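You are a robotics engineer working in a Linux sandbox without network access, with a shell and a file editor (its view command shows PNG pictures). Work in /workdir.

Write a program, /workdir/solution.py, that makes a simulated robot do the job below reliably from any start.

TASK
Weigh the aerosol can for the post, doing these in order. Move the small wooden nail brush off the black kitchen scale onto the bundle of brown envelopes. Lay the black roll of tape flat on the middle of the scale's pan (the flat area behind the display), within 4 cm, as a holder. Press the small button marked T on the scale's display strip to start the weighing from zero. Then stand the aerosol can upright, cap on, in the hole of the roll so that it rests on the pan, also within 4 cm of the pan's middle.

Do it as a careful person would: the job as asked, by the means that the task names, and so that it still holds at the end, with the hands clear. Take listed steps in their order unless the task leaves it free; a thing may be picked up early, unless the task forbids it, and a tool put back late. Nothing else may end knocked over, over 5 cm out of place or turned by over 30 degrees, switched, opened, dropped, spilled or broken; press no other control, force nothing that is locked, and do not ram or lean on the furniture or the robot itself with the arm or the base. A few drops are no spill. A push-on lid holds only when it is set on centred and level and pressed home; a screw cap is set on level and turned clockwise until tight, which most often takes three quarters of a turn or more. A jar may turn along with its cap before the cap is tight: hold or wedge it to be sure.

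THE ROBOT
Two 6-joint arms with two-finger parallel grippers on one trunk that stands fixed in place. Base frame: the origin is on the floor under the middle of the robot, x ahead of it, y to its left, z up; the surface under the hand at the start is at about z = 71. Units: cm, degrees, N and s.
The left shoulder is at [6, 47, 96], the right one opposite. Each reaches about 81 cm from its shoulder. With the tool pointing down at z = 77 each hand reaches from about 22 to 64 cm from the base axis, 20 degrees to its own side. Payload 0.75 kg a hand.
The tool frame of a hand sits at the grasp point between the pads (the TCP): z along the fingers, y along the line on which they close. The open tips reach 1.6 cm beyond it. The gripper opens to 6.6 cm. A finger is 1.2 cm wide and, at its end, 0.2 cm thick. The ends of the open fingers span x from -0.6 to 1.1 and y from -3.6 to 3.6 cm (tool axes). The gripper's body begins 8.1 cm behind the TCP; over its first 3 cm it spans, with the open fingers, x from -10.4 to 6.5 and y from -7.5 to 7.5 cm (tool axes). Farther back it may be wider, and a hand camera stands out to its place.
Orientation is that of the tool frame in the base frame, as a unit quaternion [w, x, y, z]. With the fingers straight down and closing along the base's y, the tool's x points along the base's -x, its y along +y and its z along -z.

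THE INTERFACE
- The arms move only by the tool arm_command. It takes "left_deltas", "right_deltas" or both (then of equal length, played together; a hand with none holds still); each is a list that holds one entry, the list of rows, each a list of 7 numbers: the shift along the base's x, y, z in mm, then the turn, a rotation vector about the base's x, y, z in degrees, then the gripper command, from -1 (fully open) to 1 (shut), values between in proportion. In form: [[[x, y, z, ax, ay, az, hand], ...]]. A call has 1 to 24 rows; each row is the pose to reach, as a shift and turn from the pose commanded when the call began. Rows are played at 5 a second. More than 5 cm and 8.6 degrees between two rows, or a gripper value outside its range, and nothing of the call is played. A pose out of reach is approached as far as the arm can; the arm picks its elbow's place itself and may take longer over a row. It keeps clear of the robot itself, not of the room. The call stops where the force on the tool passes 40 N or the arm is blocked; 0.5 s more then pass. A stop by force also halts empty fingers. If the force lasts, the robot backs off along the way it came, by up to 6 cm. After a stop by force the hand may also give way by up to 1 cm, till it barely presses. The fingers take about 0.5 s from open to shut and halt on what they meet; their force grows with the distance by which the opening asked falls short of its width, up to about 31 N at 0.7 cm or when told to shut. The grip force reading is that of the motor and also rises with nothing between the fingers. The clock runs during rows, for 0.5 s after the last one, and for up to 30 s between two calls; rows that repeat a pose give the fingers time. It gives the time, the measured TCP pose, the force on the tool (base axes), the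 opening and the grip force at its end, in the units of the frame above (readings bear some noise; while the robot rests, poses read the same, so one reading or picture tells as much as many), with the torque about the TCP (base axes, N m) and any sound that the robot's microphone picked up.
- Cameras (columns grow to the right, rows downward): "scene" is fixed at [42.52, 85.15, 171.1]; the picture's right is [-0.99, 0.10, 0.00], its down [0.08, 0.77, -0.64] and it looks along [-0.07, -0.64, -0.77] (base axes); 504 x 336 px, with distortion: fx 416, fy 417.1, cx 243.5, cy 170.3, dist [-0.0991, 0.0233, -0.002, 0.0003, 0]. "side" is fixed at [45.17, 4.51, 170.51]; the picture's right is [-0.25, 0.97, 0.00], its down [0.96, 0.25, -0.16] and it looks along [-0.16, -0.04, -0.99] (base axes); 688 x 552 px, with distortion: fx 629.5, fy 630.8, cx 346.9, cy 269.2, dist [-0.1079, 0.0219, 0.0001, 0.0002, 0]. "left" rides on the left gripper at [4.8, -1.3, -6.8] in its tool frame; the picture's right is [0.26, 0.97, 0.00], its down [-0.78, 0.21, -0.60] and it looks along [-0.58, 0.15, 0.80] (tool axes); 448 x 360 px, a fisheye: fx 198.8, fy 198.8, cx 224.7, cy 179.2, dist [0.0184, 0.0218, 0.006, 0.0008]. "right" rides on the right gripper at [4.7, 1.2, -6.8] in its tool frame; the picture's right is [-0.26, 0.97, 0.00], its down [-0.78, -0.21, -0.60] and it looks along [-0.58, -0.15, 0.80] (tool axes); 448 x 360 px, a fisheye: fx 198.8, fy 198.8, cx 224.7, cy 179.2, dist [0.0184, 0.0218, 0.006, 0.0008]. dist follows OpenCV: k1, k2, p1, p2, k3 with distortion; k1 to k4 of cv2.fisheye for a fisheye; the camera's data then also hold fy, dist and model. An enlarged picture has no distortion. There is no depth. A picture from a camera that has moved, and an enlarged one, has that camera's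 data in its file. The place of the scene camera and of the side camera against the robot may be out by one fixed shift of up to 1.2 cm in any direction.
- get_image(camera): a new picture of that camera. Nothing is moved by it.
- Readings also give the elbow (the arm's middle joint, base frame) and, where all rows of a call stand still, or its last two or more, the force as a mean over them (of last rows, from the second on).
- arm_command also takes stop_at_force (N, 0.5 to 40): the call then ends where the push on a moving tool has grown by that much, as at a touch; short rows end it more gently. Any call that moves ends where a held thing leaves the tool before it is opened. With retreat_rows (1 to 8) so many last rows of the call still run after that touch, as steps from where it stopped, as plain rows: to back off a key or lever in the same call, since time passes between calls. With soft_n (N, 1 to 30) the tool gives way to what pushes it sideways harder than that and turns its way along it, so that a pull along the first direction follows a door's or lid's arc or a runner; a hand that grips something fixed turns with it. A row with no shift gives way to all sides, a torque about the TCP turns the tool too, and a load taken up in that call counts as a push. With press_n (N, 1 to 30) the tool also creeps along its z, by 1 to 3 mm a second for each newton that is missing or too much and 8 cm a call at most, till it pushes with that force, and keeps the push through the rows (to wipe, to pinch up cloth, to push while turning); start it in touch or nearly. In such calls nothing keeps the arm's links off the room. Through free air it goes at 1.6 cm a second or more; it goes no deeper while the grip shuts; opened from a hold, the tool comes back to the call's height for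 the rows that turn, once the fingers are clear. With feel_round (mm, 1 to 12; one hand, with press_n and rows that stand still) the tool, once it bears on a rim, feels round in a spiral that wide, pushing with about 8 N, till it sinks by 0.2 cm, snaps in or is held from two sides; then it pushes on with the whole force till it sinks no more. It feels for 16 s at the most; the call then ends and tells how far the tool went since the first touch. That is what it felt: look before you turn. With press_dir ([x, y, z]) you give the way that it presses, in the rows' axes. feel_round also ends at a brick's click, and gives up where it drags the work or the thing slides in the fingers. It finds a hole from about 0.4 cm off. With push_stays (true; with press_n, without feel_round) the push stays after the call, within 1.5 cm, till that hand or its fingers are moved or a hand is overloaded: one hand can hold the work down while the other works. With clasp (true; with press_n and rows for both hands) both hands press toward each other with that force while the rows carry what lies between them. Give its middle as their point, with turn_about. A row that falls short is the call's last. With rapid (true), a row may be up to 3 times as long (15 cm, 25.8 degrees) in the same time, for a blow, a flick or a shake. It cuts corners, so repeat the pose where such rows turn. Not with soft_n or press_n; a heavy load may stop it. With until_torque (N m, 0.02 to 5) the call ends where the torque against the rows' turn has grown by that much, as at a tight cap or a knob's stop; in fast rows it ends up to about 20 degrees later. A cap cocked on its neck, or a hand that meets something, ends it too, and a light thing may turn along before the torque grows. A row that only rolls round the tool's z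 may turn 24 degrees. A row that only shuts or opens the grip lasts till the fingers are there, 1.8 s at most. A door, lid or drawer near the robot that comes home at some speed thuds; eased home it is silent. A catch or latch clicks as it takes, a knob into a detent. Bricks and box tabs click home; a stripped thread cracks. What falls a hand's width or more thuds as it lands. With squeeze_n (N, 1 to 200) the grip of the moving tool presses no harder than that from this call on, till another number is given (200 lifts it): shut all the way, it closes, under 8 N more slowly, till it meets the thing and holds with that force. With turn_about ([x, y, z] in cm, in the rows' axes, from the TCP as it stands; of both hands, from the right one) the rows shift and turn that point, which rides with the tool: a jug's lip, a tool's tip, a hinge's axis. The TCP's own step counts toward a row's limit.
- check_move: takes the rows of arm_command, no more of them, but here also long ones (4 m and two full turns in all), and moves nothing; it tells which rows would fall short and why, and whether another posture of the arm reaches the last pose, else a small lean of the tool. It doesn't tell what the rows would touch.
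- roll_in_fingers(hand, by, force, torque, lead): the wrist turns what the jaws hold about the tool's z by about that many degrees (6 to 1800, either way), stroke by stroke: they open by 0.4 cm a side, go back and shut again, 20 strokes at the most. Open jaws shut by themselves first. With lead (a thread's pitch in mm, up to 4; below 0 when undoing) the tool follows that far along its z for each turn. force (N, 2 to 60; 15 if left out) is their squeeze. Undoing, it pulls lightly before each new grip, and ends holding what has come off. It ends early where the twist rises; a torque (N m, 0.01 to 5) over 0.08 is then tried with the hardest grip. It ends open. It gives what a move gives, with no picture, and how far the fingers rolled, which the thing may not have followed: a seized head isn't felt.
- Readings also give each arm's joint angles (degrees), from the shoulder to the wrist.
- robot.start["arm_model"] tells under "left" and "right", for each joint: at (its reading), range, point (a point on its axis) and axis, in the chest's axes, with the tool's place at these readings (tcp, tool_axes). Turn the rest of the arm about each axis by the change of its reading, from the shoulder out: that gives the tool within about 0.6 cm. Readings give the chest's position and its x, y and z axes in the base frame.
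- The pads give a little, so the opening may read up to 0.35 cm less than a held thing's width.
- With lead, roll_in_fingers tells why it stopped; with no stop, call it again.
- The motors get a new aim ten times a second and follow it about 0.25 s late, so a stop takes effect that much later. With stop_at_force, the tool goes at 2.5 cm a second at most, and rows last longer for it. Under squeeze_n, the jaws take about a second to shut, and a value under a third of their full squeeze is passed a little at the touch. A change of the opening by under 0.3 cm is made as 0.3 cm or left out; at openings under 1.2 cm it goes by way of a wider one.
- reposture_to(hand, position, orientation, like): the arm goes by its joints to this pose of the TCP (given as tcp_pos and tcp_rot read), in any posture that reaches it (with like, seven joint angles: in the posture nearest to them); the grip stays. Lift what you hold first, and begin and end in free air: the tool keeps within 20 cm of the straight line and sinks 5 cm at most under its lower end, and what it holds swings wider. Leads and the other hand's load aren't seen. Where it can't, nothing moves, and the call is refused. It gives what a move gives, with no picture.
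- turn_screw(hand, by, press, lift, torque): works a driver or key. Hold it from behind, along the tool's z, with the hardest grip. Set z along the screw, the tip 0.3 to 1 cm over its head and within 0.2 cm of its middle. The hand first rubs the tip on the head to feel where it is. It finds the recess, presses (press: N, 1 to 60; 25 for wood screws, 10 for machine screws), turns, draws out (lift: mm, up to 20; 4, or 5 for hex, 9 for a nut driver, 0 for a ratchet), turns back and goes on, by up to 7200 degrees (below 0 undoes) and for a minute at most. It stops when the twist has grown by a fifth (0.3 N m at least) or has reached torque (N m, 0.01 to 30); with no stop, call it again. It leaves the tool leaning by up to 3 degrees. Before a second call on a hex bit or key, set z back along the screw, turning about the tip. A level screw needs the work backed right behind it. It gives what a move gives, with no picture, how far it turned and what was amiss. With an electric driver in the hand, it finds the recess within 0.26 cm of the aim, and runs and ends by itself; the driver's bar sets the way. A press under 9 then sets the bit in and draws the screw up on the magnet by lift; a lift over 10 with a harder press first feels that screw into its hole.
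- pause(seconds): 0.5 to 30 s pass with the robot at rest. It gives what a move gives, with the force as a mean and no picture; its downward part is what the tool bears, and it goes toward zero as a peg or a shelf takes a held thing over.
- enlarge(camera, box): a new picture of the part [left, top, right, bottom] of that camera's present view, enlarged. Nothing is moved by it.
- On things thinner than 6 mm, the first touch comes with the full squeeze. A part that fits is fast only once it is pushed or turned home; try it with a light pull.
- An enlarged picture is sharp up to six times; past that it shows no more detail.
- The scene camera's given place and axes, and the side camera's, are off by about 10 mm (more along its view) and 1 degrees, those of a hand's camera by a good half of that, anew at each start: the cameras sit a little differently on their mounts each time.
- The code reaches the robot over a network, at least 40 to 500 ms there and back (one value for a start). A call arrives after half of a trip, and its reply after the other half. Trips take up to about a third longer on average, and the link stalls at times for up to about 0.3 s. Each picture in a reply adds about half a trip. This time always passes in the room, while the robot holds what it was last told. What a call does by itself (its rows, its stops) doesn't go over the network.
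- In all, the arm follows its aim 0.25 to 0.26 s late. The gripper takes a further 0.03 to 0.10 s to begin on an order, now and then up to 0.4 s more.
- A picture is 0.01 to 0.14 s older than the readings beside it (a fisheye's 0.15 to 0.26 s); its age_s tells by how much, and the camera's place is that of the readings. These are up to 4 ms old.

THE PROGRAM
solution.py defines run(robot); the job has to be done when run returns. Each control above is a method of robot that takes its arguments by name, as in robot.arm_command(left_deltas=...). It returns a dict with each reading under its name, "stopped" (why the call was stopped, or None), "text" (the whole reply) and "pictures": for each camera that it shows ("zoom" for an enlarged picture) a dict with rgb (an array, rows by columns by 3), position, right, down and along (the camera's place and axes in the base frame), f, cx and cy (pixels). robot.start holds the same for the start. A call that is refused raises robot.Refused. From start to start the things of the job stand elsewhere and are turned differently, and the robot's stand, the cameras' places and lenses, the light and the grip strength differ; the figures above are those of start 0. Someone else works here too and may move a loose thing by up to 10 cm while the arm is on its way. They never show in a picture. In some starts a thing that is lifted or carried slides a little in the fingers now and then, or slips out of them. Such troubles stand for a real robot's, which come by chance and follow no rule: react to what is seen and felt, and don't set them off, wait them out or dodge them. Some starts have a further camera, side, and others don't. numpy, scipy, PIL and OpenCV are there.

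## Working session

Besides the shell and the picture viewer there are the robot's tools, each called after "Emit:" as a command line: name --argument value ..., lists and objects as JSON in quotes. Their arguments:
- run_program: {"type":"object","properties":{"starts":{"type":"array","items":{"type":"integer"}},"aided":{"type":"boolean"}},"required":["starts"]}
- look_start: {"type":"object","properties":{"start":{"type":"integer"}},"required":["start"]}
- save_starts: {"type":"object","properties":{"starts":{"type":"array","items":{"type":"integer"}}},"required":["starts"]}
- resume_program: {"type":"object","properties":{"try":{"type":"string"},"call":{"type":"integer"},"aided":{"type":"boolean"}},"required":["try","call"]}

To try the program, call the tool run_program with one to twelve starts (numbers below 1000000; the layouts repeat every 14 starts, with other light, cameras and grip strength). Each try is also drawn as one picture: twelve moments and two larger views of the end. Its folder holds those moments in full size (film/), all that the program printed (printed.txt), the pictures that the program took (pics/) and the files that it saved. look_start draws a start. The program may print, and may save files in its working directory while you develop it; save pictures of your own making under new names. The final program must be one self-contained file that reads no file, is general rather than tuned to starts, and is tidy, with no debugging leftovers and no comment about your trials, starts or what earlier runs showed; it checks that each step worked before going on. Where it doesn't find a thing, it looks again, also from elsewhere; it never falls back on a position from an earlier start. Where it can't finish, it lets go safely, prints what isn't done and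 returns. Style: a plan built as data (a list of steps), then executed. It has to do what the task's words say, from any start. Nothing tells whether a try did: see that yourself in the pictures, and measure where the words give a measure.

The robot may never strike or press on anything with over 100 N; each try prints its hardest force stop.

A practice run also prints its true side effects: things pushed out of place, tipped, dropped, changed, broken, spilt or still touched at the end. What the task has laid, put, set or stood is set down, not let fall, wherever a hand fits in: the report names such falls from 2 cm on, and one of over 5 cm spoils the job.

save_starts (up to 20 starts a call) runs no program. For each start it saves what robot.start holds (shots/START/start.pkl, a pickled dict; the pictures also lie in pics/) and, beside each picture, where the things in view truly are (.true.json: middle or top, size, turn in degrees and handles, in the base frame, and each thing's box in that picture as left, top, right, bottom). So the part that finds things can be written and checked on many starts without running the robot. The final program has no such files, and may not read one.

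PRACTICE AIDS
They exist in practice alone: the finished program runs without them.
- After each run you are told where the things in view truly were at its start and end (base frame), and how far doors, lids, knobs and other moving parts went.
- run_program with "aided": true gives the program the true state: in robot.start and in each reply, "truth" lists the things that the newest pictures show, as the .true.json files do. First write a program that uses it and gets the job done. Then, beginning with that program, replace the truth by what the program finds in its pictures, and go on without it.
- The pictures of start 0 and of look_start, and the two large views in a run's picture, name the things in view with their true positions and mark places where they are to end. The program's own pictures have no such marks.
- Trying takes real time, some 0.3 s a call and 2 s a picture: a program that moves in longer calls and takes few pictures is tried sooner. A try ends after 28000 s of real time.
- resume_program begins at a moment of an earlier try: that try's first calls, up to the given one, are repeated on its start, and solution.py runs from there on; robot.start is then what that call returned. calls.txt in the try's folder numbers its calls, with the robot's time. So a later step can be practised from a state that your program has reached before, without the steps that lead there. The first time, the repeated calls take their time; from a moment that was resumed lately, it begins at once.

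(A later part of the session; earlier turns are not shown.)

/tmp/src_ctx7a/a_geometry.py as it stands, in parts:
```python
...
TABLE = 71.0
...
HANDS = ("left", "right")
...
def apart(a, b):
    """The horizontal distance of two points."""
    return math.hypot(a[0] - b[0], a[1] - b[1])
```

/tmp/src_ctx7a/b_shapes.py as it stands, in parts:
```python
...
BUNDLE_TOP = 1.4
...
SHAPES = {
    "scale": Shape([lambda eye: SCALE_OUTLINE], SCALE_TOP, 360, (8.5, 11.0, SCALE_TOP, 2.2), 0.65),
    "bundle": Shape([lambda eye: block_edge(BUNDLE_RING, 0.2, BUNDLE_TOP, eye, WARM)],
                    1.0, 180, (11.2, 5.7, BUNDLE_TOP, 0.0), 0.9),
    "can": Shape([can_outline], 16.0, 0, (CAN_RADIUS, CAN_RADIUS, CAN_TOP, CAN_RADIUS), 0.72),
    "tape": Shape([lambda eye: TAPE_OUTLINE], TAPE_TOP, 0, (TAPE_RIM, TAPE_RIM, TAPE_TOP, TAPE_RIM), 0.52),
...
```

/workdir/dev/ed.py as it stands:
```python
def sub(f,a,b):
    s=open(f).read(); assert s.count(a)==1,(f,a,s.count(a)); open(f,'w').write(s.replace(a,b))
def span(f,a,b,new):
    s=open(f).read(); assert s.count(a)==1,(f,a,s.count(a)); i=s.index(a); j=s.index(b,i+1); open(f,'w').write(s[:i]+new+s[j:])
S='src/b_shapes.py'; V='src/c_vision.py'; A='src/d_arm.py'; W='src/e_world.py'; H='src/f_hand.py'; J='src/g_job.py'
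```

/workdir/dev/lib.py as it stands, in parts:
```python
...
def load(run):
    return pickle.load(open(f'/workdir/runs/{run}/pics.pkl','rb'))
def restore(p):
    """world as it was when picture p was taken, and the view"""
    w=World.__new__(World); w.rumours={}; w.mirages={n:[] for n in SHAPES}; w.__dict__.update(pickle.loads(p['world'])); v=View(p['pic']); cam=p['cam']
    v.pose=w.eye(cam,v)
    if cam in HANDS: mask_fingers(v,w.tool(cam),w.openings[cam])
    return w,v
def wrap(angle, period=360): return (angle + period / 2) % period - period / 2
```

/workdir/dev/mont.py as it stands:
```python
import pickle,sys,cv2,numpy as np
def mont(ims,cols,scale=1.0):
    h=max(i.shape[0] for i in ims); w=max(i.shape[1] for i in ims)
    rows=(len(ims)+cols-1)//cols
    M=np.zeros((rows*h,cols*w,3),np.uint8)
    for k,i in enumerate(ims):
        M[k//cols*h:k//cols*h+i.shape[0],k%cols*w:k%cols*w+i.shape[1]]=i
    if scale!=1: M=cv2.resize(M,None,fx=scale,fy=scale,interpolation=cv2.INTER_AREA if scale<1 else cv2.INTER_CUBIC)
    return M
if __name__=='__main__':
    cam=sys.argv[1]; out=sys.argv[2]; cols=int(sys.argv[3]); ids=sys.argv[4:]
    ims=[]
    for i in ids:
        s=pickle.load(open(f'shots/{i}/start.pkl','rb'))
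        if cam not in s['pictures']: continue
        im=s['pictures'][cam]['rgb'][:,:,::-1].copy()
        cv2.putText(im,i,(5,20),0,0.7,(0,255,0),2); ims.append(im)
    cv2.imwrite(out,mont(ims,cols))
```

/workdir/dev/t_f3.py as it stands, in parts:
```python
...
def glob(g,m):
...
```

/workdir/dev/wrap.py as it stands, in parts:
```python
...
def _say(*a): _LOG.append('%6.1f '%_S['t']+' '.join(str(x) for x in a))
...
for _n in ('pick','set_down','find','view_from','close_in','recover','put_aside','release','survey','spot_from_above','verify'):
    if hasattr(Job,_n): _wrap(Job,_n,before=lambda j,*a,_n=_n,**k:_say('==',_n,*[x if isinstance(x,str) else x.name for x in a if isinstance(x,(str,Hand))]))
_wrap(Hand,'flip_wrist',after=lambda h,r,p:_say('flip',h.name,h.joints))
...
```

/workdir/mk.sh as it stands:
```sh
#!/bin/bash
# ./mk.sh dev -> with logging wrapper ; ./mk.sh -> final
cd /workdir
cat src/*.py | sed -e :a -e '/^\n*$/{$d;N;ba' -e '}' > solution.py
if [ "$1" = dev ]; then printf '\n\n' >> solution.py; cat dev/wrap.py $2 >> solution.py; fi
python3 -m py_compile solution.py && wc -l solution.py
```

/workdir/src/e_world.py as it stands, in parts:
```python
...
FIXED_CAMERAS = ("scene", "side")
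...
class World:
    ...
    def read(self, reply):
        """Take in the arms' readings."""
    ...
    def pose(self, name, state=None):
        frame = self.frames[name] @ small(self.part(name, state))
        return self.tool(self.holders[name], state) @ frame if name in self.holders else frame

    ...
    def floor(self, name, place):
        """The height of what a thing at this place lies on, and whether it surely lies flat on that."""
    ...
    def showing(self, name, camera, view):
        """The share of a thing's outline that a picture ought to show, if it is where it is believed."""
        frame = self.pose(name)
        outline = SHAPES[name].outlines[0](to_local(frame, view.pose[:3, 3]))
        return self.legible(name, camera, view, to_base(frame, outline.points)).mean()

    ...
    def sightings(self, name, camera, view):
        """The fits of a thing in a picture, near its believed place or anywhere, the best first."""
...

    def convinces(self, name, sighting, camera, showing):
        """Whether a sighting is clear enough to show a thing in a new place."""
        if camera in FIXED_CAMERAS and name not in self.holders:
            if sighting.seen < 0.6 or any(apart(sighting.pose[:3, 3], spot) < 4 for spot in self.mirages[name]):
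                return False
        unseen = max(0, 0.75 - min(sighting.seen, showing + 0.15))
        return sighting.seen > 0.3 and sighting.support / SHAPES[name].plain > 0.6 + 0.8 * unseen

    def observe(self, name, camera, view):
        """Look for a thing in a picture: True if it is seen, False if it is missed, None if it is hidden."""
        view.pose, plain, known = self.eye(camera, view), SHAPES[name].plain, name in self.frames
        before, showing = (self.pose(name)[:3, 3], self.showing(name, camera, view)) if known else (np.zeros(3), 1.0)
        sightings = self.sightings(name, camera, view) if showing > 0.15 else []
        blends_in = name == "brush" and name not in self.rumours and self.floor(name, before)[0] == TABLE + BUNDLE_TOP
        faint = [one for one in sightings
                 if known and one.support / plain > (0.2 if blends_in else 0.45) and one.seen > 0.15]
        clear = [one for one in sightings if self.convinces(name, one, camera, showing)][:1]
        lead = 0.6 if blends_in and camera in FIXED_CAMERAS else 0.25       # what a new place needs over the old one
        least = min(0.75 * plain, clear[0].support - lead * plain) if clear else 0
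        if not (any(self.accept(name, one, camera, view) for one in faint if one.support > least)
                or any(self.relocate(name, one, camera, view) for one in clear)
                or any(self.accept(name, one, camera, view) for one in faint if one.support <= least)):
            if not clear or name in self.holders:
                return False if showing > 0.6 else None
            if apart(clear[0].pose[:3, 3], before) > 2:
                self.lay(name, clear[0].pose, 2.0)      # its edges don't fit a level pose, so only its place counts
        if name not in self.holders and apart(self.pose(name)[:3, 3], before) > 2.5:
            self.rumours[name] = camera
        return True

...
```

Emit:
run_program --starts '[2,7]' --aided true

```text
start 2: the program ran to its end; ended at 239 s after 142 calls; force stops 0; side effects: none; picture: runs/041_start2/film.png
truly, at the start (base frame, cm): nail brush middle [43.5, -3.1, 74.5], turned 95.0 degrees; bundle of envelopes middle [53.3, 22.5, 71.7], turned -109.0 degrees; duct tape middle [41.4, -29.4, 73.4], turned 97.0 degrees; kitchen scale pan top [48.8, 0.0, 72.8], turned -90.0 degrees; kitchen scale tare button middle [38.4, -5.5, 72.9], slid to -0.0 (shut 0.0, open 0.2); air freshener can middle [69.4, -17.2, 80.7], turned 128.0 degrees; kitchen scale middle [47.0, 0.0, 71.9], turned -90.0 degrees; lid middle [69.4, -17.2, 90.0], turned 128.0 degrees; front short carton flap middle [82.5, -27.1, 85.5], turned to -0.0 degrees (shut 0.0, open 160.0)
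truly, at the end (base frame, cm): nail brush middle [53.4, 22.5, 74.1], turned 149.0 degrees; bundle of envelopes middle [53.3, 22.5, 71.7], turned -109.0 degrees; duct tape middle [48.5, -0.4, 75.2], turned 49.0 degrees; kitchen scale pan top [48.8, 0.0, 72.8], turned -90.0 degrees; kitchen scale tare button middle [38.4, -5.5, 72.9], slid to -0.0 (shut 0.0, open 0.2); air freshener can middle [48.4, -0.2, 82.5], turned 147.0 degrees
truly, parts that move: kitchen scale tare button slides from 0 (shut) to 2 (open) mm: -0 at the start, -0 to 1.6 on the way, -0 at the end; front short carton flap turns from 0 (shut) to 160 (open) degrees: -0 at the start, -0 to -0 on the way, -0 at the end; shoe box lid turns from 0 (shut) to 165 (open) degrees: -0 at the start, -0 to -0 on the way, -0 at the end; left long carton flap turns from 0 (shut) to 160 (open) degrees: 0 at the start, 0 to 0 on the way, 0 at the end; right long carton flap turns from 0 (shut) to 160 (open) degrees: 0 at the start, 0 to 0 on the way, 0 at the end
t 239.0 cpu 27 calls 142 pics 67 troubles 1

start 7: the program ran to its end; ended at 284 s after 149 calls; force stops 0; side effects: none; picture: runs/041_start7/film.png
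truly, at the start (base frame, cm): nail brush middle [36.1, -2.3, 74.5], turned -77.0 degrees; bundle of envelopes middle [49.7, 18.8, 71.7], turned 23.0 degrees; duct tape middle [39.6, -25.2, 73.4], turned 40.0 degrees; kitchen scale pan top [43.8, -5.0, 72.8], turned -90.0 degrees; kitchen scale tare button middle [33.4, -10.5, 72.9], slid to -0.0 (shut 0.0, open 0.2); air freshener can middle [60.7, -25.3, 80.7], turned 71.0 degrees; lid middle [60.7, -25.3, 90.0], turned 71.0 degrees; kitchen scale middle [42.0, -5.0, 71.9], turned -90.0 degrees; front short carton flap middle [77.5, -32.1, 85.5], turned to -0.0 degrees (shut 0.0, open 160.0)
truly, at the end (base frame, cm): nail brush middle [49.6, 18.8, 74.1], turned -29.0 degrees; bundle of envelopes middle [49.7, 18.8, 71.7], turned 23.0 degrees; duct tape middle [43.9, -5.0, 75.2], turned 25.0 degrees; kitchen scale pan top [43.8, -5.0, 72.8], turned -90.0 degrees; kitchen scale tare button middle [33.4, -10.5, 72.9], slid to -0.0 (shut 0.0, open 0.2); air freshener can middle [43.9, -4.9, 82.5], turned 104.0 degrees
truly, parts that move: kitchen scale tare button slides from 0 (shut) to 2 (open) mm: -0 at the start, -0 to 1.9 on the way, -0 at the end; front short carton flap turns from 0 (shut) to 160 (open) degrees: -0 at the start, -0 to -0 on the way, -0 at the end; shoe box lid turns from 0 (shut) to 165 (open) degrees: -0 at the start, -0 to -0 on the way, -0 at the end; left long carton flap turns from 0 (shut) to 160 (open) degrees: 0 at the start, 0 to 0 on the way, 0 at the end; right long carton flap turns from 0 (shut) to 160 (open) degrees: 0 at the start, 0 to 0 on the way, 0 at the end
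Trouble: the brush isn't where it seemed to be
t 283.3 cpu 35 calls 149 pics 74 troubles 2
```

```bash
cd /workdir; for s in 2 7; do echo == $s; grep -n "====\|verify\|brush\|TROUBLE" runs/041_start$s/log.txt | awk -F: '{print $2}' | awk '/==== tare/{f=1} f' | head -24 | cut -c1-120; done
```

```text
== 2
 133.3 ==== tare
 133.3   p38 scene brush True 0.70/0.87 [53.67 23.17 72.43] err [0.26 0.68 0.03] tilt 0/0
 133.3    put brush [58.15 29.56 72.4 ] 
 133.3 == verify brush
 133.3 == spot_from_above brush
 142.6    put brush [53.83 23.2  72.4 ] 
 142.6   p39 left brush True 0.83/0.89 [53.78 23.19 72.4 ] err [0.38 0.69 0.  ] tilt 0/0
 152.3   p40 scene brush True 0.58/0.87 [53.79 23.36 72.4 ] err [0.39 0.86 0.  ] tilt 0/0
 171.6 ==== move can
 171.6   p46 scene brush True 0.62/0.87 [53.8  23.37 72.4 ] err [0.4  0.87 0.  ] tilt 0/0
 171.6 == verify
 185.7   p47 scene brush True 0.81/0.87 [53.72 23.3  72.41] err [0.32 0.8  0.01] tilt 0/0
 199.2   p52 scene brush True 0.72/0.87 [53.7  23.3  72.41] err [0.3  0.8  0.01] tilt 0/0
 199.2 == verify
 228.3 ==== inspect
 239.0   p66 scene brush True 0.69/0.87 [53.78 23.28 72.41] err [0.38 0.78 0.01] tilt 0/0
 239.0 == verify
== 7
 152.8 ==== tare
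 152.8   p40 scene brush True 1.01/0.80 [50.12 18.4  72.41] err [ 0.51 -0.39  0.01] tilt 1/0
 152.8    put brush [58.18 18.93 72.4 ] 
 152.8 == verify brush
 152.8 == spot_from_above brush
 162.8   p41 left brush False 0.59/0.80 [58.18 18.93 72.4 ] err [8.58 0.13 0.  ] tilt 0/0
 162.8 TROUBLE the brush isn't where it seemed to be
 166.5 ==== prepare
 166.5    put brush [49.51 18.7  72.4 ] 
 166.5   p42 scene brush True 0.92/0.80 [49.54 18.68 72.41] err [-0.05 -0.12  0.01] tilt 0/0
 166.5   p43 left brush True 0.70/0.80 [49.64 18.64 72.44] err [ 0.04 -0.16  0.04] tilt 0/0
 166.5 == verify brush
 166.5 == spot_from_above brush
 172.3   p45 left brush True 0.58/0.78 [49.75 18.54 72.46] err [ 0.15 -0.27  0.06] tilt 0/0
 172.3 ==== tare
 172.3   p46 scene brush True 1.01/0.83 [49.7  18.53 72.47] err [ 0.11 -0.27  0.07] tilt 0/0
 172.3 == verify
 183.5   p47 scene brush True 0.86/0.85 [49.69 18.51 72.48] err [ 0.1  -0.3   0.08] tilt 0/0
 201.1   p51 right brush True 0.96/0.39 [49.66 18.53 72.44] err [ 0.07 -0.28  0.04] tilt 0/0
 201.1 ==== move can
 201.1   p53 scene brush True 0.98/0.85 [49.65 18.52 72.44] err [ 0.06 -0.29  0.04] tilt 1/0
 201.1 == verify
 216.7   p54 scene brush True 0.97/0.87 [49.65 18.51 72.45] err [ 0.06 -0.3   0.05] tilt 1/0
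 236.2   p59 scene brush True 0.99/0.85 [49.65 18.51 72.45] err [ 0.06 -0.3   0.05] tilt 1/0
```

```bash
cd /workdir && cat > dev/t_blend.py <<'EOF'
# brush on the bundle: support of the true fit and of the best false one
exec(open('dev/lib.py').read())
from multiprocessing import Pool
if len(sys.argv)>1: exec(open(sys.argv[1]).read())
def one(run):
    out=[]; n={'scene':0,'side':0,'hand':0}
    for i,p in enumerate(load(run)):
        w,v=restore(p); cam=p['cam']; kind='hand' if cam in HANDS else cam
        if 'brush' not in w.frames or 'brush' in w.holders or (p['box'] and cam in HANDS): continue
        b=w.pose('brush')
        if w.floor('brush',b[:3,3])[0]!=TABLE+BUNDLE_TOP or abs(b[2,3]-72.4)>.4 or apart(b[:3,3],w.pose('bundle')[:3,3])>1.5: continue
        if w.showing('brush',cam,v)<.6 or n[kind]>=(4 if kind=='hand' else 2): continue
        n[kind]+=1
        S=w.sightings('brush',cam,v); pl=SHAPES['brush'].plain
        f=lambda s:s.support/pl-0.8*max(0,.75-s.seen)
        t=[f(s) for s in S if apart(s.pose[:3,3],b[:3,3])<1.5]; o=[f(s) for s in S if apart(s.pose[:3,3],b[:3,3])>3 and s.seen>(.3 if cam in HANDS else .6)]
        out.append((kind,max(t,default=0),max(o,default=0),np.linalg.norm(v.pose[:3,3]-b[:3,3]),run,i))
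    return out
runs=[os.path.basename(r) for r in sorted(glob.glob('runs/039_*')+glob.glob('runs/032_*')+glob.glob('runs/041_*'))]
R=sum(Pool(2).map(one,runs),[]); pickle.dump(R,open('/tmp/blend.pkl','wb'))
for k in ('scene','side','hand'):
    a=np.array([r[1:3] for r in R if r[0]==k])
    print(k,len(a),'true',np.percentile(a[:,0],(0,5,25,50,75)),'false',np.percentile(a[:,1],(50,75,95,100)),'true<=false',(a[:,0]<=a[:,1]).sum(),'true<.6',(a[:,0]<.6).sum())
print([(r[4][4:],r[5],round(r[1],2),round(r[3])) for r in sorted(R,key=lambda r:r[1]) if r[0]=='hand'][:8])
EOF
time python3 dev/t_blend.py | sed 's/np.float64//g'
```

```text
scene 52 true [0.23 0.31 0.53 0.68 0.81] false [0.   0.04 0.4  0.65] true<=false 1 true<.6 18
side 24 true [0.53 0.58 0.66 0.72 0.77] false [0.   0.   0.12 0.25] true<=false 0 true<.6 3
hand 28 true [0.58 0.59 0.67 0.73 0.81] false [0.11 0.2  0.26 0.33] true<=false 0 true<.6 3
[('start7', 45, (0.58), 37), ('start101', 22, (0.59), 18), ('start23', 33, (0.59), 18), ('start26', 23, (0.62), 18), ('start86', 22, (0.62), 17), ('start87', 22, (0.65), 17), ('start17', 19, (0.66), 16), ('start7', 29, (0.67), 18)]
real	0m15.888s
user	0m25.005s
sys	0m2.065s
```

```bash
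cd /workdir && cat > /tmp/e3.py <<'EOF'
exec(open('dev/ed.py').read())
sub(W,'''    def convinces(self, name, sighting, camera, showing):
        """Whether a sighting is clear enough to show a thing in a new place."""
        if camera in FIXED_CAMERAS and name not in self.holders:
            if sighting.seen < 0.6 or any(apart(sighting.pose[:3, 3], spot) < 4 for spot in self.mirages[name]):
                return False
        unseen = max(0, 0.75 - min(sighting.seen, showing + 0.15))
        return sighting.seen > 0.3 and sighting.support / SHAPES[name].plain > 0.6 + 0.8 * unseen
''','''    def blends_in(self, name, place):
        """Whether a thing at this place has the colour of what it lies on."""
        return name == "brush" and self.floor(name, place)[0] == TABLE + BUNDLE_TOP

    def convinces(self, name, sighting, camera, showing):
        """Whether a sighting is clear enough to show a thing in a new place."""
        place, unseen = sighting.pose[:3, 3], max(0, 0.75 - min(sighting.seen, showing + 0.15))
        if camera in FIXED_CAMERAS and name not in self.holders:
            if sighting.seen < 0.6 or any(apart(place, spot) < 4 for spot in self.mirages[name]):
                return False
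        enough = 0.5 if camera in HANDS and name not in self.holders and self.blends_in(name, place) else 0.6
        return sighting.seen > 0.3 and sighting.support / SHAPES[name].plain > enough + 0.8 * unseen
''')
sub(W,'''        blends_in = name == "brush" and name not in self.rumours and self.floor(name, before)[0] == TABLE + BUNDLE_TOP
''','''        blends_in = self.blends_in(name, before) and name not in self.rumours
''')
sub('dev/wrap.py',"before=lambda j,*a,_n=_n,**k:_say('==',_n,","before=lambda j,*a,_n=_n,**k:(a or _n!='verify') and _say('==',_n,")
EOF
python3 /tmp/e3.py && ./mk.sh dev
```

```text
1663 solution.py
```

Emit:
run_program --starts '[200,201,202,203,204,205,206,207,208,209,210,211]' --aided true

```text
start 200: the program ran to its end; ended at 216 s after 139 calls; force stops 0; side effects: none; picture: runs/042_start200/film.png
truly, at the start (base frame, cm): nail brush middle [38.8, 10.2, 74.5], turned 14.0 degrees; bundle of envelopes middle [48.3, 31.0, 71.7], turned -159.0 degrees; duct tape middle [33.6, -15.2, 73.4], turned 30.0 degrees; kitchen scale pan top [43.8, 5.0, 72.8], turned -90.0 degrees; kitchen scale tare button middle [33.4, -0.5, 72.9], slid to -0.0 (shut 0.0, open 0.2); air freshener can middle [56.4, -16.1, 80.7], turned 44.0 degrees; lid middle [56.4, -16.1, 90.0], turned 44.0 degrees; kitchen scale middle [42.0, 5.0, 71.9], turned -90.0 degrees
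truly, at the end (base frame, cm): nail brush middle [48.4, 31.0, 74.1], turned 19.0 degrees; bundle of envelopes middle [48.3, 31.0, 71.7], turned -159.0 degrees; duct tape middle [44.0, 5.1, 75.2], turned -69.0 degrees; kitchen scale pan top [43.8, 5.0, 72.8], turned -90.0 degrees; kitchen scale tare button middle [33.4, -0.5, 72.9], slid to -0.0 (shut 0.0, open 0.2); air freshener can middle [44.0, 5.2, 82.5], turned 71.0 degrees; lid middle [44.0, 5.2, 91.8], turned 71.0 degrees
truly, parts that move: kitchen scale tare button slides from 0 (shut) to 2 (open) mm: -0 at the start, -0 to 1.7 on the way, -0 at the end; shoe box lid turns from 0 (shut) to 165 (open) degrees: -0 at the start, -0 to -0 on the way, -0 at the end; front short carton flap turns from 0 (shut) to 160 (open) degrees: -0 at the start, -0 to -0 on the way, -0 at the end; left long carton flap turns from 0 (shut) to 160 (open) degrees: 0 at the start, 0 to 0 on the way, 0 at the end; right long carton flap turns from 0 (shut) to 160 (open) degrees: 0 at the start, 0 to 0 on the way, 0 at the end
t 214.8 cpu 33 calls 139 pics 77 troubles 0

start 201: the program ran to its end; ended at 238 s after 138 calls; force stops 0; side effects: none; picture: runs/042_start201/film.png
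truly, at the start (base frame, cm): nail brush middle [38.7, -6.6, 74.5], turned 131.0 degrees; bundle of envelopes middle [44.9, 33.4, 71.7], turned 87.0 degrees; duct tape middle [33.6, -20.9, 73.4], turned -95.0 degrees; kitchen scale pan top [43.8, -5.0, 72.8], turned -90.0 degrees; kitchen scale tare button middle [33.4, -10.5, 72.9], slid to -0.0 (shut 0.0, open 0.2); air freshener can middle [60.5, -24.8, 80.7], turned 2.0 degrees; lid middle [60.5, -24.8, 90.0], turned 2.0 degrees; front short carton flap middle [77.5, -32.1, 85.5], turned to -0.0 degrees (shut 0.0, open 160.0); kitchen scale middle [42.0, -5.0, 71.9], turned -90.0 degrees
truly, at the end (base frame, cm): nail brush middle [45.0, 33.4, 74.1], turned -137.0 degrees; bundle of envelopes middle [45.0, 33.4, 71.7], turned 86.0 degrees; duct tape middle [43.4, -4.9, 75.2], turned -109.0 degrees; kitchen scale pan top [43.8, -5.0, 72.8], turned -90.0 degrees; kitchen scale tare button middle [33.4, -10.5, 72.9], slid to -0.0 (shut 0.0, open 0.2); air freshener can middle [43.2, -4.5, 82.5], turned 30.0 degrees
truly, parts that move: kitchen scale tare button slides from 0 (shut) to 2 (open) mm: -0 at the start, -0 to 1.1 on the way, -0 at the end; front short carton flap turns from 0 (shut) to 160 (open) degrees: -0 at the start, -0 to -0 on the way, -0 at the end; left long carton flap turns from 0 (shut) to 160 (open) degrees: 0 at the start, 0 to 0 on the way, 0 at the end; right long carton flap turns from 0 (shut) to 160 (open) degrees: 0 at the start, 0 to 0 on the way, 0 at the end
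t 236.1 cpu 34 calls 138 pics 77 troubles 0

start 202: the program ran to its end; ended at 188 s after 131 calls; force stops 0; side effects: none; picture: runs/042_start202/film.png
truly, at the start (base frame, cm): nail brush middle [47.4, 9.7, 74.5], turned -7.0 degrees; bundle of envelopes middle [63.2, 28.8, 71.7], turned 59.0 degrees; duct tape middle [45.4, -16.5, 73.4], turned 50.0 degrees; kitchen scale pan top [48.8, 5.0, 72.8], turned -90.0 degrees; kitchen scale tare button middle [38.4, -0.5, 72.9], slid to -0.0 (shut 0.0, open 0.2); air freshener can middle [67.5, -17.7, 80.7], turned 9.0 degrees; kitchen scale middle [47.0, 5.0, 71.9], turned -90.0 degrees; lid middle [67.5, -17.7, 90.0], turned 9.0 degrees
truly, at the end (base frame, cm): nail brush middle [63.3, 28.8, 74.1], turned -11.0 degrees; bundle of envelopes middle [63.2, 28.8, 71.7], turned 59.0 degrees; duct tape middle [49.2, 4.7, 75.2], turned -9.0 degrees; kitchen scale pan top [48.8, 5.0, 72.8], turned -90.0 degrees; kitchen scale tare button middle [38.4, -0.5, 72.9], slid to -0.0 (shut 0.0, open 0.2); air freshener can middle [49.2, 4.6, 82.5], turned 39.0 degrees; lid middle [49.2, 4.6, 91.8], turned 39.0 degrees
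truly, parts that move: kitchen scale tare button slides from 0 (shut) to 2 (open) mm: -0 at the start, -0 to 2 on the way, -0 at the end; shoe box lid turns from 0 (shut) to 165 (open) degrees: -0 at the start, -0 to -0 on the way, -0 at the end; front short carton flap turns from 0 (shut) to 160 (open) degrees: -0 at the start, -0 to -0 on the way, -0 at the end; left long carton flap turns from 0 (shut) to 160 (open) degrees: 0 at the start, 0 to 0 on the way, 0 at the end; right long carton flap turns from 0 (shut) to 160 (open) degrees: 0 at the start, 0 to 0 on the way, 0 at the end
t 187.2 cpu 32 calls 131 pics 72 troubles 0

start 203: the program ran to its end; ended at 228 s after 130 calls; force stops 0; side effects: none; picture: runs/042_start203/film.png
truly, at the start (base frame, cm): nail brush middle [36.1, -2.3, 74.5], turned -77.0 degrees; bundle of envelopes middle [49.7, 18.8, 71.7], turned 23.0 degrees; duct tape middle [39.6, -25.2, 73.4], turned 40.0 degrees; kitchen scale pan top [43.8, -5.0, 72.8], turned -90.0 degrees; kitchen scale tare button middle [33.4, -10.5, 72.9], slid to -0.0 (shut 0.0, open 0.2); air freshener can middle [60.7, -25.3, 80.7], turned 71.0 degrees; lid middle [60.7, -25.3, 90.0], turned 71.0 degrees; kitchen scale middle [42.0, -5.0, 71.9], turned -90.0 degrees; front short carton flap middle [77.5, -32.1, 85.5], turned to -0.0 degrees (shut 0.0, open 160.0)
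truly, at the end (base frame, cm): nail brush middle [49.7, 18.8, 74.1], turned -29.0 degrees; bundle of envelopes middle [49.7, 18.8, 71.7], turned 23.0 degrees; duct tape middle [44.0, -4.9, 75.2], turned 20.0 degrees; kitchen scale pan top [43.8, -5.0, 72.8], turned -90.0 degrees; kitchen scale tare button middle [33.4, -10.5, 72.9], slid to -0.0 (shut 0.0, open 0.2); air freshener can middle [43.9, -4.6, 82.5], turned 95.0 degrees
truly, parts that move: kitchen scale tare button slides from 0 (shut) to 2 (open) mm: -0 at the start, -0 to 1.3 on the way, -0 at the end; front short carton flap turns from 0 (shut) to 160 (open) degrees: -0 at the start, -0 to -0 on the way, -0 at the end; shoe box lid turns from 0 (shut) to 165 (open) degrees: -0 at the start, -0 to -0 on the way, -0 at the end; left long carton flap turns from 0 (shut) to 160 (open) degrees: 0 at the start, 0 to 0 on the way, 0 at the end; right long carton flap turns from 0 (shut) to 160 (open) degrees: 0 at the start, 0 to 0 on the way, 0 at the end
t 226.5 cpu 32 calls 130 pics 72 troubles 0

start 204: the program ran to its end; ended at 186 s after 133 calls; force stops 0; side effects: none; picture: runs/042_start204/film.png
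truly, at the start (base frame, cm): nail brush middle [45.3, 1.2, 74.5], turned -21.0 degrees; bundle of envelopes middle [57.8, 19.1, 71.7], turned 177.0 degrees; duct tape middle [35.1, -31.2, 73.4], turned -15.0 degrees; kitchen scale pan top [43.8, 0.0, 72.8], turned -90.0 degrees; kitchen scale tare button middle [33.4, -5.5, 72.9], slid to -0.0 (shut 0.0, open 0.2); air freshener can middle [46.5, -27.5, 80.7], turned 0.0 degrees; lid middle [46.5, -27.5, 90.0], turned 0.0 degrees; kitchen scale middle [42.0, 0.0, 71.9], turned -90.0 degrees
truly, at the end (base frame, cm): nail brush middle [58.0, 19.1, 74.1], turned -12.0 degrees; bundle of envelopes middle [57.8, 19.1, 71.7], turned 177.0 degrees; duct tape middle [43.5, -0.2, 75.2], turned 61.0 degrees; kitchen scale tare button middle [33.4, -5.5, 72.9], slid to -0.0 (shut 0.0, open 0.2); air freshener can middle [43.4, 0.0, 82.5], turned 26.0 degrees
truly, parts that move: kitchen scale tare button slides from 0 (shut) to 2 (open) mm: -0 at the start, -0 to 0.9 on the way, -0 at the end; shoe box lid turns from 0 (shut) to 165 (open) degrees: -0 at the start, -0 to -0 on the way, -0 at the end
t 184.9 cpu 38 calls 133 pics 72 troubles 0

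start 205: the program ran to its end; ended at 490 s after 359 calls; force stops 0; side effects: none; picture: runs/042_start205/film.png
truly, at the start (base frame, cm): nail brush middle [49.4, 0.6, 74.5], turned 175.0 degrees; bundle of envelopes middle [41.3, 21.3, 71.7], turned -56.0 degrees; duct tape middle [32.6, -22.1, 73.4], turned -161.0 degrees; kitchen scale pan top [43.8, -5.0, 72.8], turned -90.0 degrees; kitchen scale tare button middle [33.4, -10.5, 72.9], slid to -0.0 (shut 0.0, open 0.2); air freshener can middle [47.1, -31.0, 80.7], turned 138.0 degrees; lid middle [47.1, -31.0, 90.0], turned 138.0 degrees; kitchen scale middle [42.0, -5.0, 71.9], turned -90.0 degrees
truly, at the end (base frame, cm): nail brush middle [41.4, 20.0, 74.1], turned -110.0 degrees; bundle of envelopes middle [41.3, 21.3, 71.7], turned -56.0 degrees; duct tape middle [43.8, -4.8, 75.2], turned 172.0 degrees; kitchen scale pan top [43.8, -5.0, 72.8], turned -90.0 degrees; kitchen scale tare button middle [33.4, -10.5, 72.9], slid to -0.0 (shut 0.0, open 0.2); air freshener can middle [43.8, -4.6, 82.5], turned 156.0 degrees
truly, parts that move: kitchen scale tare button slides from 0 (shut) to 2 (open) mm: -0 at the start, -0 to 1.7 on the way, -0 at the end; front short carton flap turns from 0 (shut) to 160 (open) degrees: -0 at the start, -0 to -0 on the way, -0 at the end; shoe box lid turns from 0 (shut) to 165 (open) degrees: -0 at the start, -0 to -0 on the way, -0 at the end
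Trouble: the place for the can has moved
Trouble: something is in the way of the can
Trouble: something is in the way of the can
t 489.2 cpu 77 calls 359 pics 198 troubles 3

start 206: the program ran to its end; ended at 202 s after 138 calls; force stops 0; side effects: none; picture: runs/042_start206/film.png
truly, at the start (base frame, cm): nail brush middle [49.1, 9.3, 74.5], turned 46.0 degrees; bundle of envelopes middle [48.0, 30.0, 71.7], turned -166.0 degrees; duct tape middle [33.7, -21.2, 73.4], turned 58.0 degrees; kitchen scale pan top [43.8, 5.0, 72.8], turned -90.0 degrees; kitchen scale tare button middle [33.4, -0.5, 72.9], slid to -0.0 (shut 0.0, open 0.2); air freshener can middle [58.2, -3.6, 80.7], turned -173.0 degrees; lid middle [58.2, -3.6, 90.0], turned -173.0 degrees; kitchen scale middle [42.0, 5.0, 71.9], turned -90.0 degrees
truly, at the end (base frame, cm): nail brush middle [48.0, 29.9, 74.1], turned 90.0 degrees; bundle of envelopes middle [48.0, 30.0, 71.7], turned -166.0 degrees; duct tape middle [43.4, 4.5, 75.2], turned -35.0 degrees; kitchen scale pan top [43.8, 5.0, 72.8], turned -90.0 degrees; kitchen scale tare button middle [33.4, -0.5, 72.9], slid to -0.0 (shut 0.0, open 0.2); air freshener can middle [43.3, 4.6, 82.5], turned -160.0 degrees; lid middle [43.3, 4.6, 91.8], turned -160.0 degrees
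truly, parts that move: kitchen scale tare button slides from 0 (shut) to 2 (open) mm: -0 at the start, -0 to 1.6 on the way, -0 at the end; front short carton flap turns from 0 (shut) to 160 (open) degrees: -0 at the start, -0 to -0 on the way, -0 at the end; shoe box lid turns from 0 (shut) to 165 (open) degrees: -0 at the start, -0 to -0 on the way, -0 at the end; left long carton flap turns from 0 (shut) to 160 (open) degrees: 0 at the start, 0 to 0 on the way, 0 at the end; right long carton flap turns from 0 (shut) to 160 (open) degrees: 0 at the start, 0 to 0 on the way, 0 at the end
t 201.1 cpu 39 calls 138 pics 78 troubles 0

start 207: the program ran to its end; ended at 184 s after 131 calls; force stops 0; side effects: none; picture: runs/042_start207/film.png
truly, at the start (base frame, cm): nail brush middle [46.9, 0.3, 74.5], turned 8.0 degrees; bundle of envelopes middle [48.4, 32.6, 71.7], turned -124.0 degrees; duct tape middle [40.4, -29.3, 73.4], turned -27.0 degrees; kitchen scale pan top [48.8, -5.0, 72.8], turned -90.0 degrees; kitchen scale tare button middle [38.4, -10.5, 72.9], slid to -0.0 (shut 0.0, open 0.2); air freshener can middle [55.4, -22.4, 80.7], turned -36.0 degrees; lid middle [55.4, -22.4, 90.0], turned -36.0 degrees; kitchen scale middle [47.0, -5.0, 71.9], turned -90.0 degrees
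truly, at the end (base frame, cm): nail brush middle [48.6, 32.5, 74.1], turned 100.0 degrees; bundle of envelopes middle [48.4, 32.6, 71.7], turned -124.0 degrees; duct tape middle [49.0, -4.9, 75.2], turned -70.0 degrees; kitchen scale pan top [48.8, -5.0, 72.8], turned -90.0 degrees; kitchen scale tare button middle [38.4, -10.5, 72.9], slid to -0.0 (shut 0.0, open 0.2); air freshener can middle [49.0, -4.9, 82.5], turned -18.0 degrees
truly, parts that move: kitchen scale tare button slides from 0 (shut) to 2 (open) mm: -0 at the start, -0 to 1.2 on the way, -0 at the end; front short carton flap turns from 0 (shut) to 160 (open) degrees: -0 at the start, -0 to -0 on the way, -0 at the end; left long carton flap turns from 0 (shut) to 160 (open) degrees: 0 at the start, 0 to 0 on the way, 0 at the end
t 182.6 cpu 31 calls 131 pics 72 troubles 0

start 208: the program ran to its end; ended at 207 s after 141 calls; force stops 0; side effects: none; picture: runs/042_start208/film.png
truly, at the start (base frame, cm): nail brush middle [36.0, 1.8, 74.5], turned 129.0 degrees; bundle of envelopes middle [46.3, 32.3, 71.7], turned 163.0 degrees; duct tape middle [31.4, -25.3, 73.4], turned -47.0 degrees; kitchen scale pan top [38.8, 5.0, 72.8], turned -90.0 degrees; kitchen scale tare button middle [28.4, -0.5, 72.9], slid to -0.0 (shut 0.0, open 0.2); air freshener can middle [58.2, -8.6, 80.7], turned -10.0 degrees; lid middle [58.2, -8.6, 90.0], turned -10.0 degrees; kitchen scale middle [37.0, 5.0, 71.9], turned -90.0 degrees
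truly, at the end (base frame, cm): nail brush middle [46.6, 32.1, 74.1], turned 161.0 degrees; bundle of envelopes middle [46.3, 32.3, 71.7], turned 163.0 degrees; duct tape middle [38.7, 5.2, 75.2], turned -118.0 degrees; kitchen scale pan top [38.8, 5.0, 72.8], turned -90.0 degrees; kitchen scale tare button middle [28.4, -0.5, 72.9], slid to -0.0 (shut 0.0, open 0.2); air freshener can middle [38.6, 5.5, 82.5], turned 16.0 degrees; lid middle [38.6, 5.5, 91.8], turned 16.0 degrees
truly, parts that move: kitchen scale tare button slides from 0 (shut) to 2 (open) mm: -0 at the start, -0 to 0.6 on the way, -0 at the end; front short carton flap turns from 0 (shut) to 160 (open) degrees: -0 at the start, -0 to -0 on the way, -0 at the end; shoe box lid turns from 0 (shut) to 165 (open) degrees: -0 at the start, -0 to -0 on the way, -0 at the end; left long carton flap turns from 0 (shut) to 160 (open) degrees: 0 at the start, 0 to 0 on the way, 0 at the end; right long carton flap turns from 0 (shut) to 160 (open) degrees: 0 at the start, 0 to 0 on the way, 0 at the end
t 205.5 cpu 34 calls 141 pics 78 troubles 0

start 209: the program ran to its end; ended at 223 s after 153 calls; force stops 0; side effects: none; picture: runs/042_start209/film.png
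truly, at the start (base frame, cm): nail brush middle [42.5, 2.6, 74.5], turned 94.0 degrees; bundle of envelopes middle [59.0, 32.4, 71.7], turned -12.0 degrees; duct tape middle [45.2, -20.4, 73.4], turned -56.0 degrees; kitchen scale pan top [48.8, 5.0, 72.8], turned -90.0 degrees; kitchen scale tare button middle [38.4, -0.5, 72.9], slid to -0.0 (shut 0.0, open 0.2); air freshener can middle [60.7, -18.3, 80.7], turned -110.0 degrees; lid middle [60.7, -18.3, 90.0], turned -110.0 degrees; kitchen scale middle [47.0, 5.0, 71.9], turned -90.0 degrees
truly, at the end (base frame, cm): nail brush middle [59.2, 32.4, 74.1], turned 150.0 degrees; bundle of envelopes middle [59.1, 32.4, 71.7], turned -12.0 degrees; duct tape middle [48.8, 5.0, 75.2], turned 44.0 degrees; kitchen scale pan top [48.8, 5.0, 72.8], turned -90.0 degrees; kitchen scale tare button middle [38.4, -0.5, 72.9], slid to -0.0 (shut 0.0, open 0.2); air freshener can middle [48.9, 5.2, 82.5], turned -81.0 degrees; lid middle [48.9, 5.2, 91.8], turned -81.0 degrees
truly, parts that move: kitchen scale tare button slides from 0 (shut) to 2 (open) mm: -0 at the start, -0 to 1 on the way, -0 at the end; shoe box lid turns from 0 (shut) to 165 (open) degrees: -0 at the start, -0 to -0 on the way, -0 at the end; front short carton flap turns from 0 (shut) to 160 (open) degrees: -0 at the start, -0 to -0 on the way, -0 at the end; left long carton flap turns from 0 (shut) to 160 (open) degrees: 0 at the start, 0 to 0 on the way, 0 at the end; right long carton flap turns from 0 (shut) to 160 (open) degrees: 0 at the start, 0 to 0 on the way, 0 at the end
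t 221.4 cpu 36 calls 153 pics 81 troubles 0

start 210: the program ran to its end; ended at 239 s after 139 calls; force stops 0; side effects: none; picture: runs/042_start210/film.png
truly, at the start (base frame, cm): nail brush middle [38.5, 4.0, 74.5], turned -89.0 degrees; bundle of envelopes middle [46.2, 25.5, 71.7], turned -135.0 degrees; duct tape middle [36.6, -27.3, 73.4], turned -4.0 degrees; kitchen scale pan top [43.8, 0.0, 72.8], turned -90.0 degrees; kitchen scale tare button middle [33.4, -5.5, 72.9], slid to -0.0 (shut 0.0, open 0.2); air freshener can middle [52.4, -18.9, 80.7], turned 127.0 degrees; lid middle [52.4, -18.9, 90.0], turned 127.0 degrees; kitchen scale middle [42.0, 0.0, 71.9], turned -90.0 degrees; front short carton flap middle [77.5, -27.1, 85.5], turned to -0.0 degrees (shut 0.0, open 160.0)
truly, at the end (base frame, cm): nail brush middle [46.4, 25.5, 74.1], turned -112.0 degrees; bundle of envelopes middle [46.3, 25.4, 71.7], turned -135.0 degrees; duct tape middle [43.6, -0.2, 75.2], turned 80.0 degrees; kitchen scale pan top [43.8, 0.0, 72.8], turned -90.0 degrees; kitchen scale tare button middle [33.4, -5.5, 72.9], slid to -0.0 (shut 0.0, open 0.2); air freshener can middle [43.6, -0.1, 82.5], turned 154.0 degrees
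truly, parts that move: kitchen scale tare button slides from 0 (shut) to 2 (open) mm: -0 at the start, -0 to 1.3 on the way, -0 at the end; front short carton flap turns from 0 (shut) to 160 (open) degrees: -0 at the start, -0 to -0 on the way, -0 at the end; shoe box lid turns from 0 (shut) to 165 (open) degrees: -0 at the start, -0 to -0 on the way, -0 at the end; left long carton flap turns from 0 (shut) to 160 (open) degrees: 0 at the start, 0 to 0 on the way, 0 at the end; right long carton flap turns from 0 (shut) to 160 (open) degrees: 0 at the start, 0 to 0 on the way, 0 at the end
t 237.6 cpu 39 calls 139 pics 78 troubles 0

start 211: the program ran to its end; ended at 265 s after 178 calls; force stops 0; side effects: none; picture: runs/042_start211/film.png
truly, at the start (base frame, cm): nail brush middle [37.7, 5.4, 74.5], turned -168.0 degrees; bundle of envelopes middle [40.1, 36.8, 71.7], turned 77.0 degrees; duct tape middle [28.4, -30.7, 73.4], turned 110.0 degrees; kitchen scale pan top [38.8, 0.0, 72.8], turned -90.0 degrees; kitchen scale tare button middle [28.4, -5.5, 72.9], slid to -0.0 (shut 0.0, open 0.2); air freshener can middle [47.1, -24.1, 80.7], turned -172.0 degrees; lid middle [47.1, -24.1, 90.0], turned -172.0 degrees; kitchen scale middle [37.0, 0.0, 71.9], turned -90.0 degrees
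truly, at the end (base frame, cm): nail brush middle [40.1, 36.8, 74.1], turned -70.0 degrees; bundle of envelopes middle [40.1, 36.8, 71.7], turned 77.0 degrees; duct tape middle [38.5, 0.2, 75.2], turned 66.0 degrees; kitchen scale pan top [38.8, 0.0, 72.8], turned -90.0 degrees; kitchen scale tare button middle [28.4, -5.5, 72.9], slid to -0.0 (shut 0.0, open 0.2); air freshener can middle [38.4, 0.4, 82.5], turned -146.0 degrees; lid middle [38.4, 0.4, 91.8], turned -146.0 degrees
truly, parts that move: kitchen scale tare button slides from 0 (shut) to 2 (open) mm: -0 at the start, -0 to 0.5 on the way, -0 at the end; front short carton flap turns from 0 (shut) to 160 (open) degrees: -0 at the start, -0 to -0 on the way, -0 at the end; shoe box lid turns from 0 (shut) to 165 (open) degrees: -0 at the start, -0 to -0 on the way, -0 at the end; left long carton flap turns from 0 (shut) to 160 (open) degrees: 0 at the start, 0 to 0 on the way, 0 at the end; right long carton flap turns from 0 (shut) to 160 (open) degrees: 0 at the start, 0 to 0 on the way, 0 at the end
Trouble: the left hand was stopped in row 10 (left hand): the held thing left the tool; the commanded pose is now the measured one
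Trouble: the left hand was stopped in row 10 (left hand): the held thing left the tool; the commanded pose is now the measured one
t 263.8 cpu 40 calls 178 pics 93 troubles 2
```

```bash
cd /workdir; awk '/==== move can/{f=1} f' runs/042_start205/log.txt | grep -v " bundle \| brush \| scale " | sed -E 's/ dq .* F / F /' | cut -c1-125 | sed -n 12,75p
```

```text
 129.1 #93 right at [ 36.85 -34.53  85.93] miss [-1.73 -0.3   0.88] F [4.1, 1.9, 8.3] op 6.54
 129.1   p47 scene can True 1.23/1.00 [ 47.21 -31.04  70.96] err [0.07 0.02 0.01] tilt 0/0
 129.1   p47 scene tape True 0.99/1.00 [43.92 -5.1  72.82] err [0.23 0.11 0.02] tilt 0/0
 129.1   p48 side can True 1.09/1.00 [ 47.21 -31.04  70.96] err [0.07 0.02 0.01] tilt 0/0
 129.1   p48 side tape True 1.02/1.00 [43.91 -5.11 72.82] err [0.22 0.11 0.02] tilt 0/0
 129.1   p49 right can True 0.88/0.93 [ 47.31 -31.01  70.96] err [0.17 0.05 0.01] tilt 0/0
 132.8 #97 right at [ 38.41 -34.49  84.78] miss [-0.33 -0.26 -0.27] F [-7.2, 1.0, 11.1] op 6.54
 134.8 #98 right at [ 42.41 -32.82  83.8 ] miss [ 0.08  0.02 -0.15] F [-7.2, -3.8, 8.6] op 6.54
 134.8   p50 right can True 0.94/0.91 [ 47.33 -31.    70.96] err [0.18 0.05 0.01] tilt 0/0
 136.8 #100 right at [ 44.77 -31.9   83.15] miss [ 0.   -0.01 -0.07] F [-7.7, -4.5, 8.6] op 6.54
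 136.8   p51 right can True 0.97/0.90 [ 47.34 -31.    70.96] err [0.19 0.05 0.01] tilt 0/0
 138.8 #102 right at [ 47.28 -31.03  82.21] miss [ 0.01 -0.11 -0.25] F [-6.2, -3.2, 10.8] op 6.54
 138.8   p52 right can True 0.87/0.86 [ 47.33 -31.    70.96] err [0.18 0.05 0.01] tilt 0/0
 138.8    put can [ 47.33 -31.    70.96] right
 140.4 #104 right grip 0 5.56 33.2
 144.0 #105 right at [ 47.59 -30.75  91.22] miss [ 0.25  0.13 -0.66] F [0.6, -0.9, -17.8] op 5.56
 144.0 == survey
 144.0   p53 scene can True 1.20/0.94 [ 47.23 -30.95  79.9 ] err [ 0.07  0.07 -0.15] tilt 1/1
 144.0   p53 scene tape True 0.98/1.00 [43.98 -5.08 72.82] err [0.29 0.13 0.02] tilt 0/0
 144.0   p54 side can True 1.12/0.95 [ 47.33 -30.81  79.99] err [ 0.06  0.09 -0.06] tilt 1/1
 144.0   p54 side tape True 1.01/1.00 [43.97 -5.09 72.82] err [0.28 0.13 0.02] tilt 0/0
 144.0   p55 right can True 0.87/0.81 [ 47.35 -30.8   79.95] err [ 0.06  0.06 -0.1 ] tilt 0/1
 144.0 == set_down right
 150.0 #109 right at [44.53 -5.19 91.63] miss [ 0.34 -0.2  -0.26] F [-7.8, -8.2, 4.3] op 5.56
 150.0 == view_from left
 153.9 #110 left at [41.51  8.97 93.46] miss [ 0.31  0.24 -0.77] F [-10.8, 9.4, 1.7] op 6.61
 153.9   p56 right can True 0.81/0.81 [44.4  -5.17 80.19] err [ 0.16 -0.07 -0.16] tilt 1/0
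 153.9   p57 scene can True 0.79/0.87 [44.22 -5.11 80.12] err [-0.01  0.02 -0.23] tilt 0/0
 153.9   p57 scene tape True 1.37/0.73 [43.97 -5.06 72.81] err [0.28 0.16 0.01] tilt 0/0
 153.9   p58 side can True 0.80/0.93 [44.35 -5.06 80.21] err [ 0.11  0.07 -0.14] tilt 0/0
 153.9   p58 side tape True 1.54/0.60 [43.98 -5.08 72.81] err [0.29 0.14 0.01] tilt 0/0
 153.9   p59 left can False 0.21/0.95 [44.41 -5.09 80.21] err [ 0.16  0.04 -0.14] tilt 0/0
 153.9    put tape [46.77 -3.48 72.8 ] 
 153.9   p59 left tape True 0.65/0.83 [46.62 -3.44 72.79] err [ 2.92  1.76 -0.01] tilt 0/0
 153.9 TROUBLE the place for the can has moved
 153.9 == recover
 158.6   p60 scene can True 1.15/0.90 [44.35 -5.02 80.23] err [ 0.12  0.12 -0.12] tilt 0/0
 158.6    put tape [44.3  -4.83 72.8 ] 
 158.6   p60 scene tape True 0.81/0.74 [44.05 -5.02 72.8 ] err [0.35 0.18 0.  ] tilt 0/0
 158.6   p61 side can True 0.87/0.93 [44.39 -5.01 80.26] err [ 0.16  0.12 -0.09] tilt 0/0
 158.6   p61 side tape True 0.76/0.58 [44.01 -5.04 72.8 ] err [ 0.31  0.16 -0.  ] tilt 0/0
 158.6   p62 right can True 0.80/0.81 [44.39 -5.01 80.26] err [ 0.16  0.12 -0.09] tilt 0/0
 162.4 #119 right at [44.54 -4.96 91.62] miss [-0.01  0.04 -0.28] F [0.6, 0.7, -14.8] op 5.56
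 162.4 ==== move can
 162.4 == survey
 162.4   p63 scene can True 1.15/0.90 [44.33 -5.01 80.37] err [ 0.14  0.14 -0.08] tilt 0/1
 162.4   p63 scene tape True 0.82/0.73 [44.02 -5.04 72.8 ] err [0.32 0.16 0.  ] tilt 0/0
 162.4   p64 side can True 0.89/0.93 [44.4  -4.99 80.42] err [ 0.19  0.06 -0.03] tilt 0/1
 162.4   p64 side tape True 0.78/0.58 [44.03 -5.04 72.8 ] err [0.33 0.16 0.  ] tilt 0/0
 162.4   p65 right can True 0.79/0.80 [44.4  -4.98 80.37] err [ 0.18  0.04 -0.08] tilt 0/1
 162.4 == set_down right
 168.2 #123 left at [ 26.81  40.69 104.55] miss [-0.17 -0.32  0.6 ] F [8.2, -4.1, 3.0] op 6.61
 170.0 #124 right at [44.3  -5.09 91.74] miss [ 0.08 -0.17 -0.15] F [9.3, 12.2, -15.1] op 5.56
 170.0 == view_from left
 174.0 #125 left at [42.02  6.45 95.64] miss [ 0.07  0.3  -0.8 ] F [-12.8, 10.4, -2.0] op 6.61
 174.0   p66 right can True 0.80/0.80 [44.11 -5.28 80.55] err [ 0.28  0.13 -0.  ] tilt 0/1
 174.0   p67 scene can True 0.82/0.86 [44.06 -5.29 80.49] err [ 0.26  0.14 -0.06] tilt 0/1
 174.0   p67 scene tape True 1.36/0.73 [44.04 -5.04 72.8 ] err [ 0.34  0.17 -0.  ] tilt 0/0
 174.0   p68 side can True 0.76/0.94 [44.02 -5.33 80.45] err [ 0.23  0.13 -0.1 ] tilt 0/1
 174.0   p68 side tape True 1.29/0.46 [44.02 -5.05 72.79] err [ 0.32  0.15 -0.01] tilt 0/0
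 174.0   p69 left can False 0.22/0.94 [44.05 -5.34 80.45] err [ 0.26  0.12 -0.1 ] tilt 0/1
 174.0    put tape [46.35 -4.12 72.8 ] 
 174.0   p69 left tape True 0.73/0.75 [46.19 -4.1  72.8 ] err [2.49 1.1  0.  ] tilt 0/0
 178.5 #130 right at [46.3  -4.04 92.03] miss [-0.1  -0.05  0.08] F [-12.9, -9.9, 0.2] op 5.56
```

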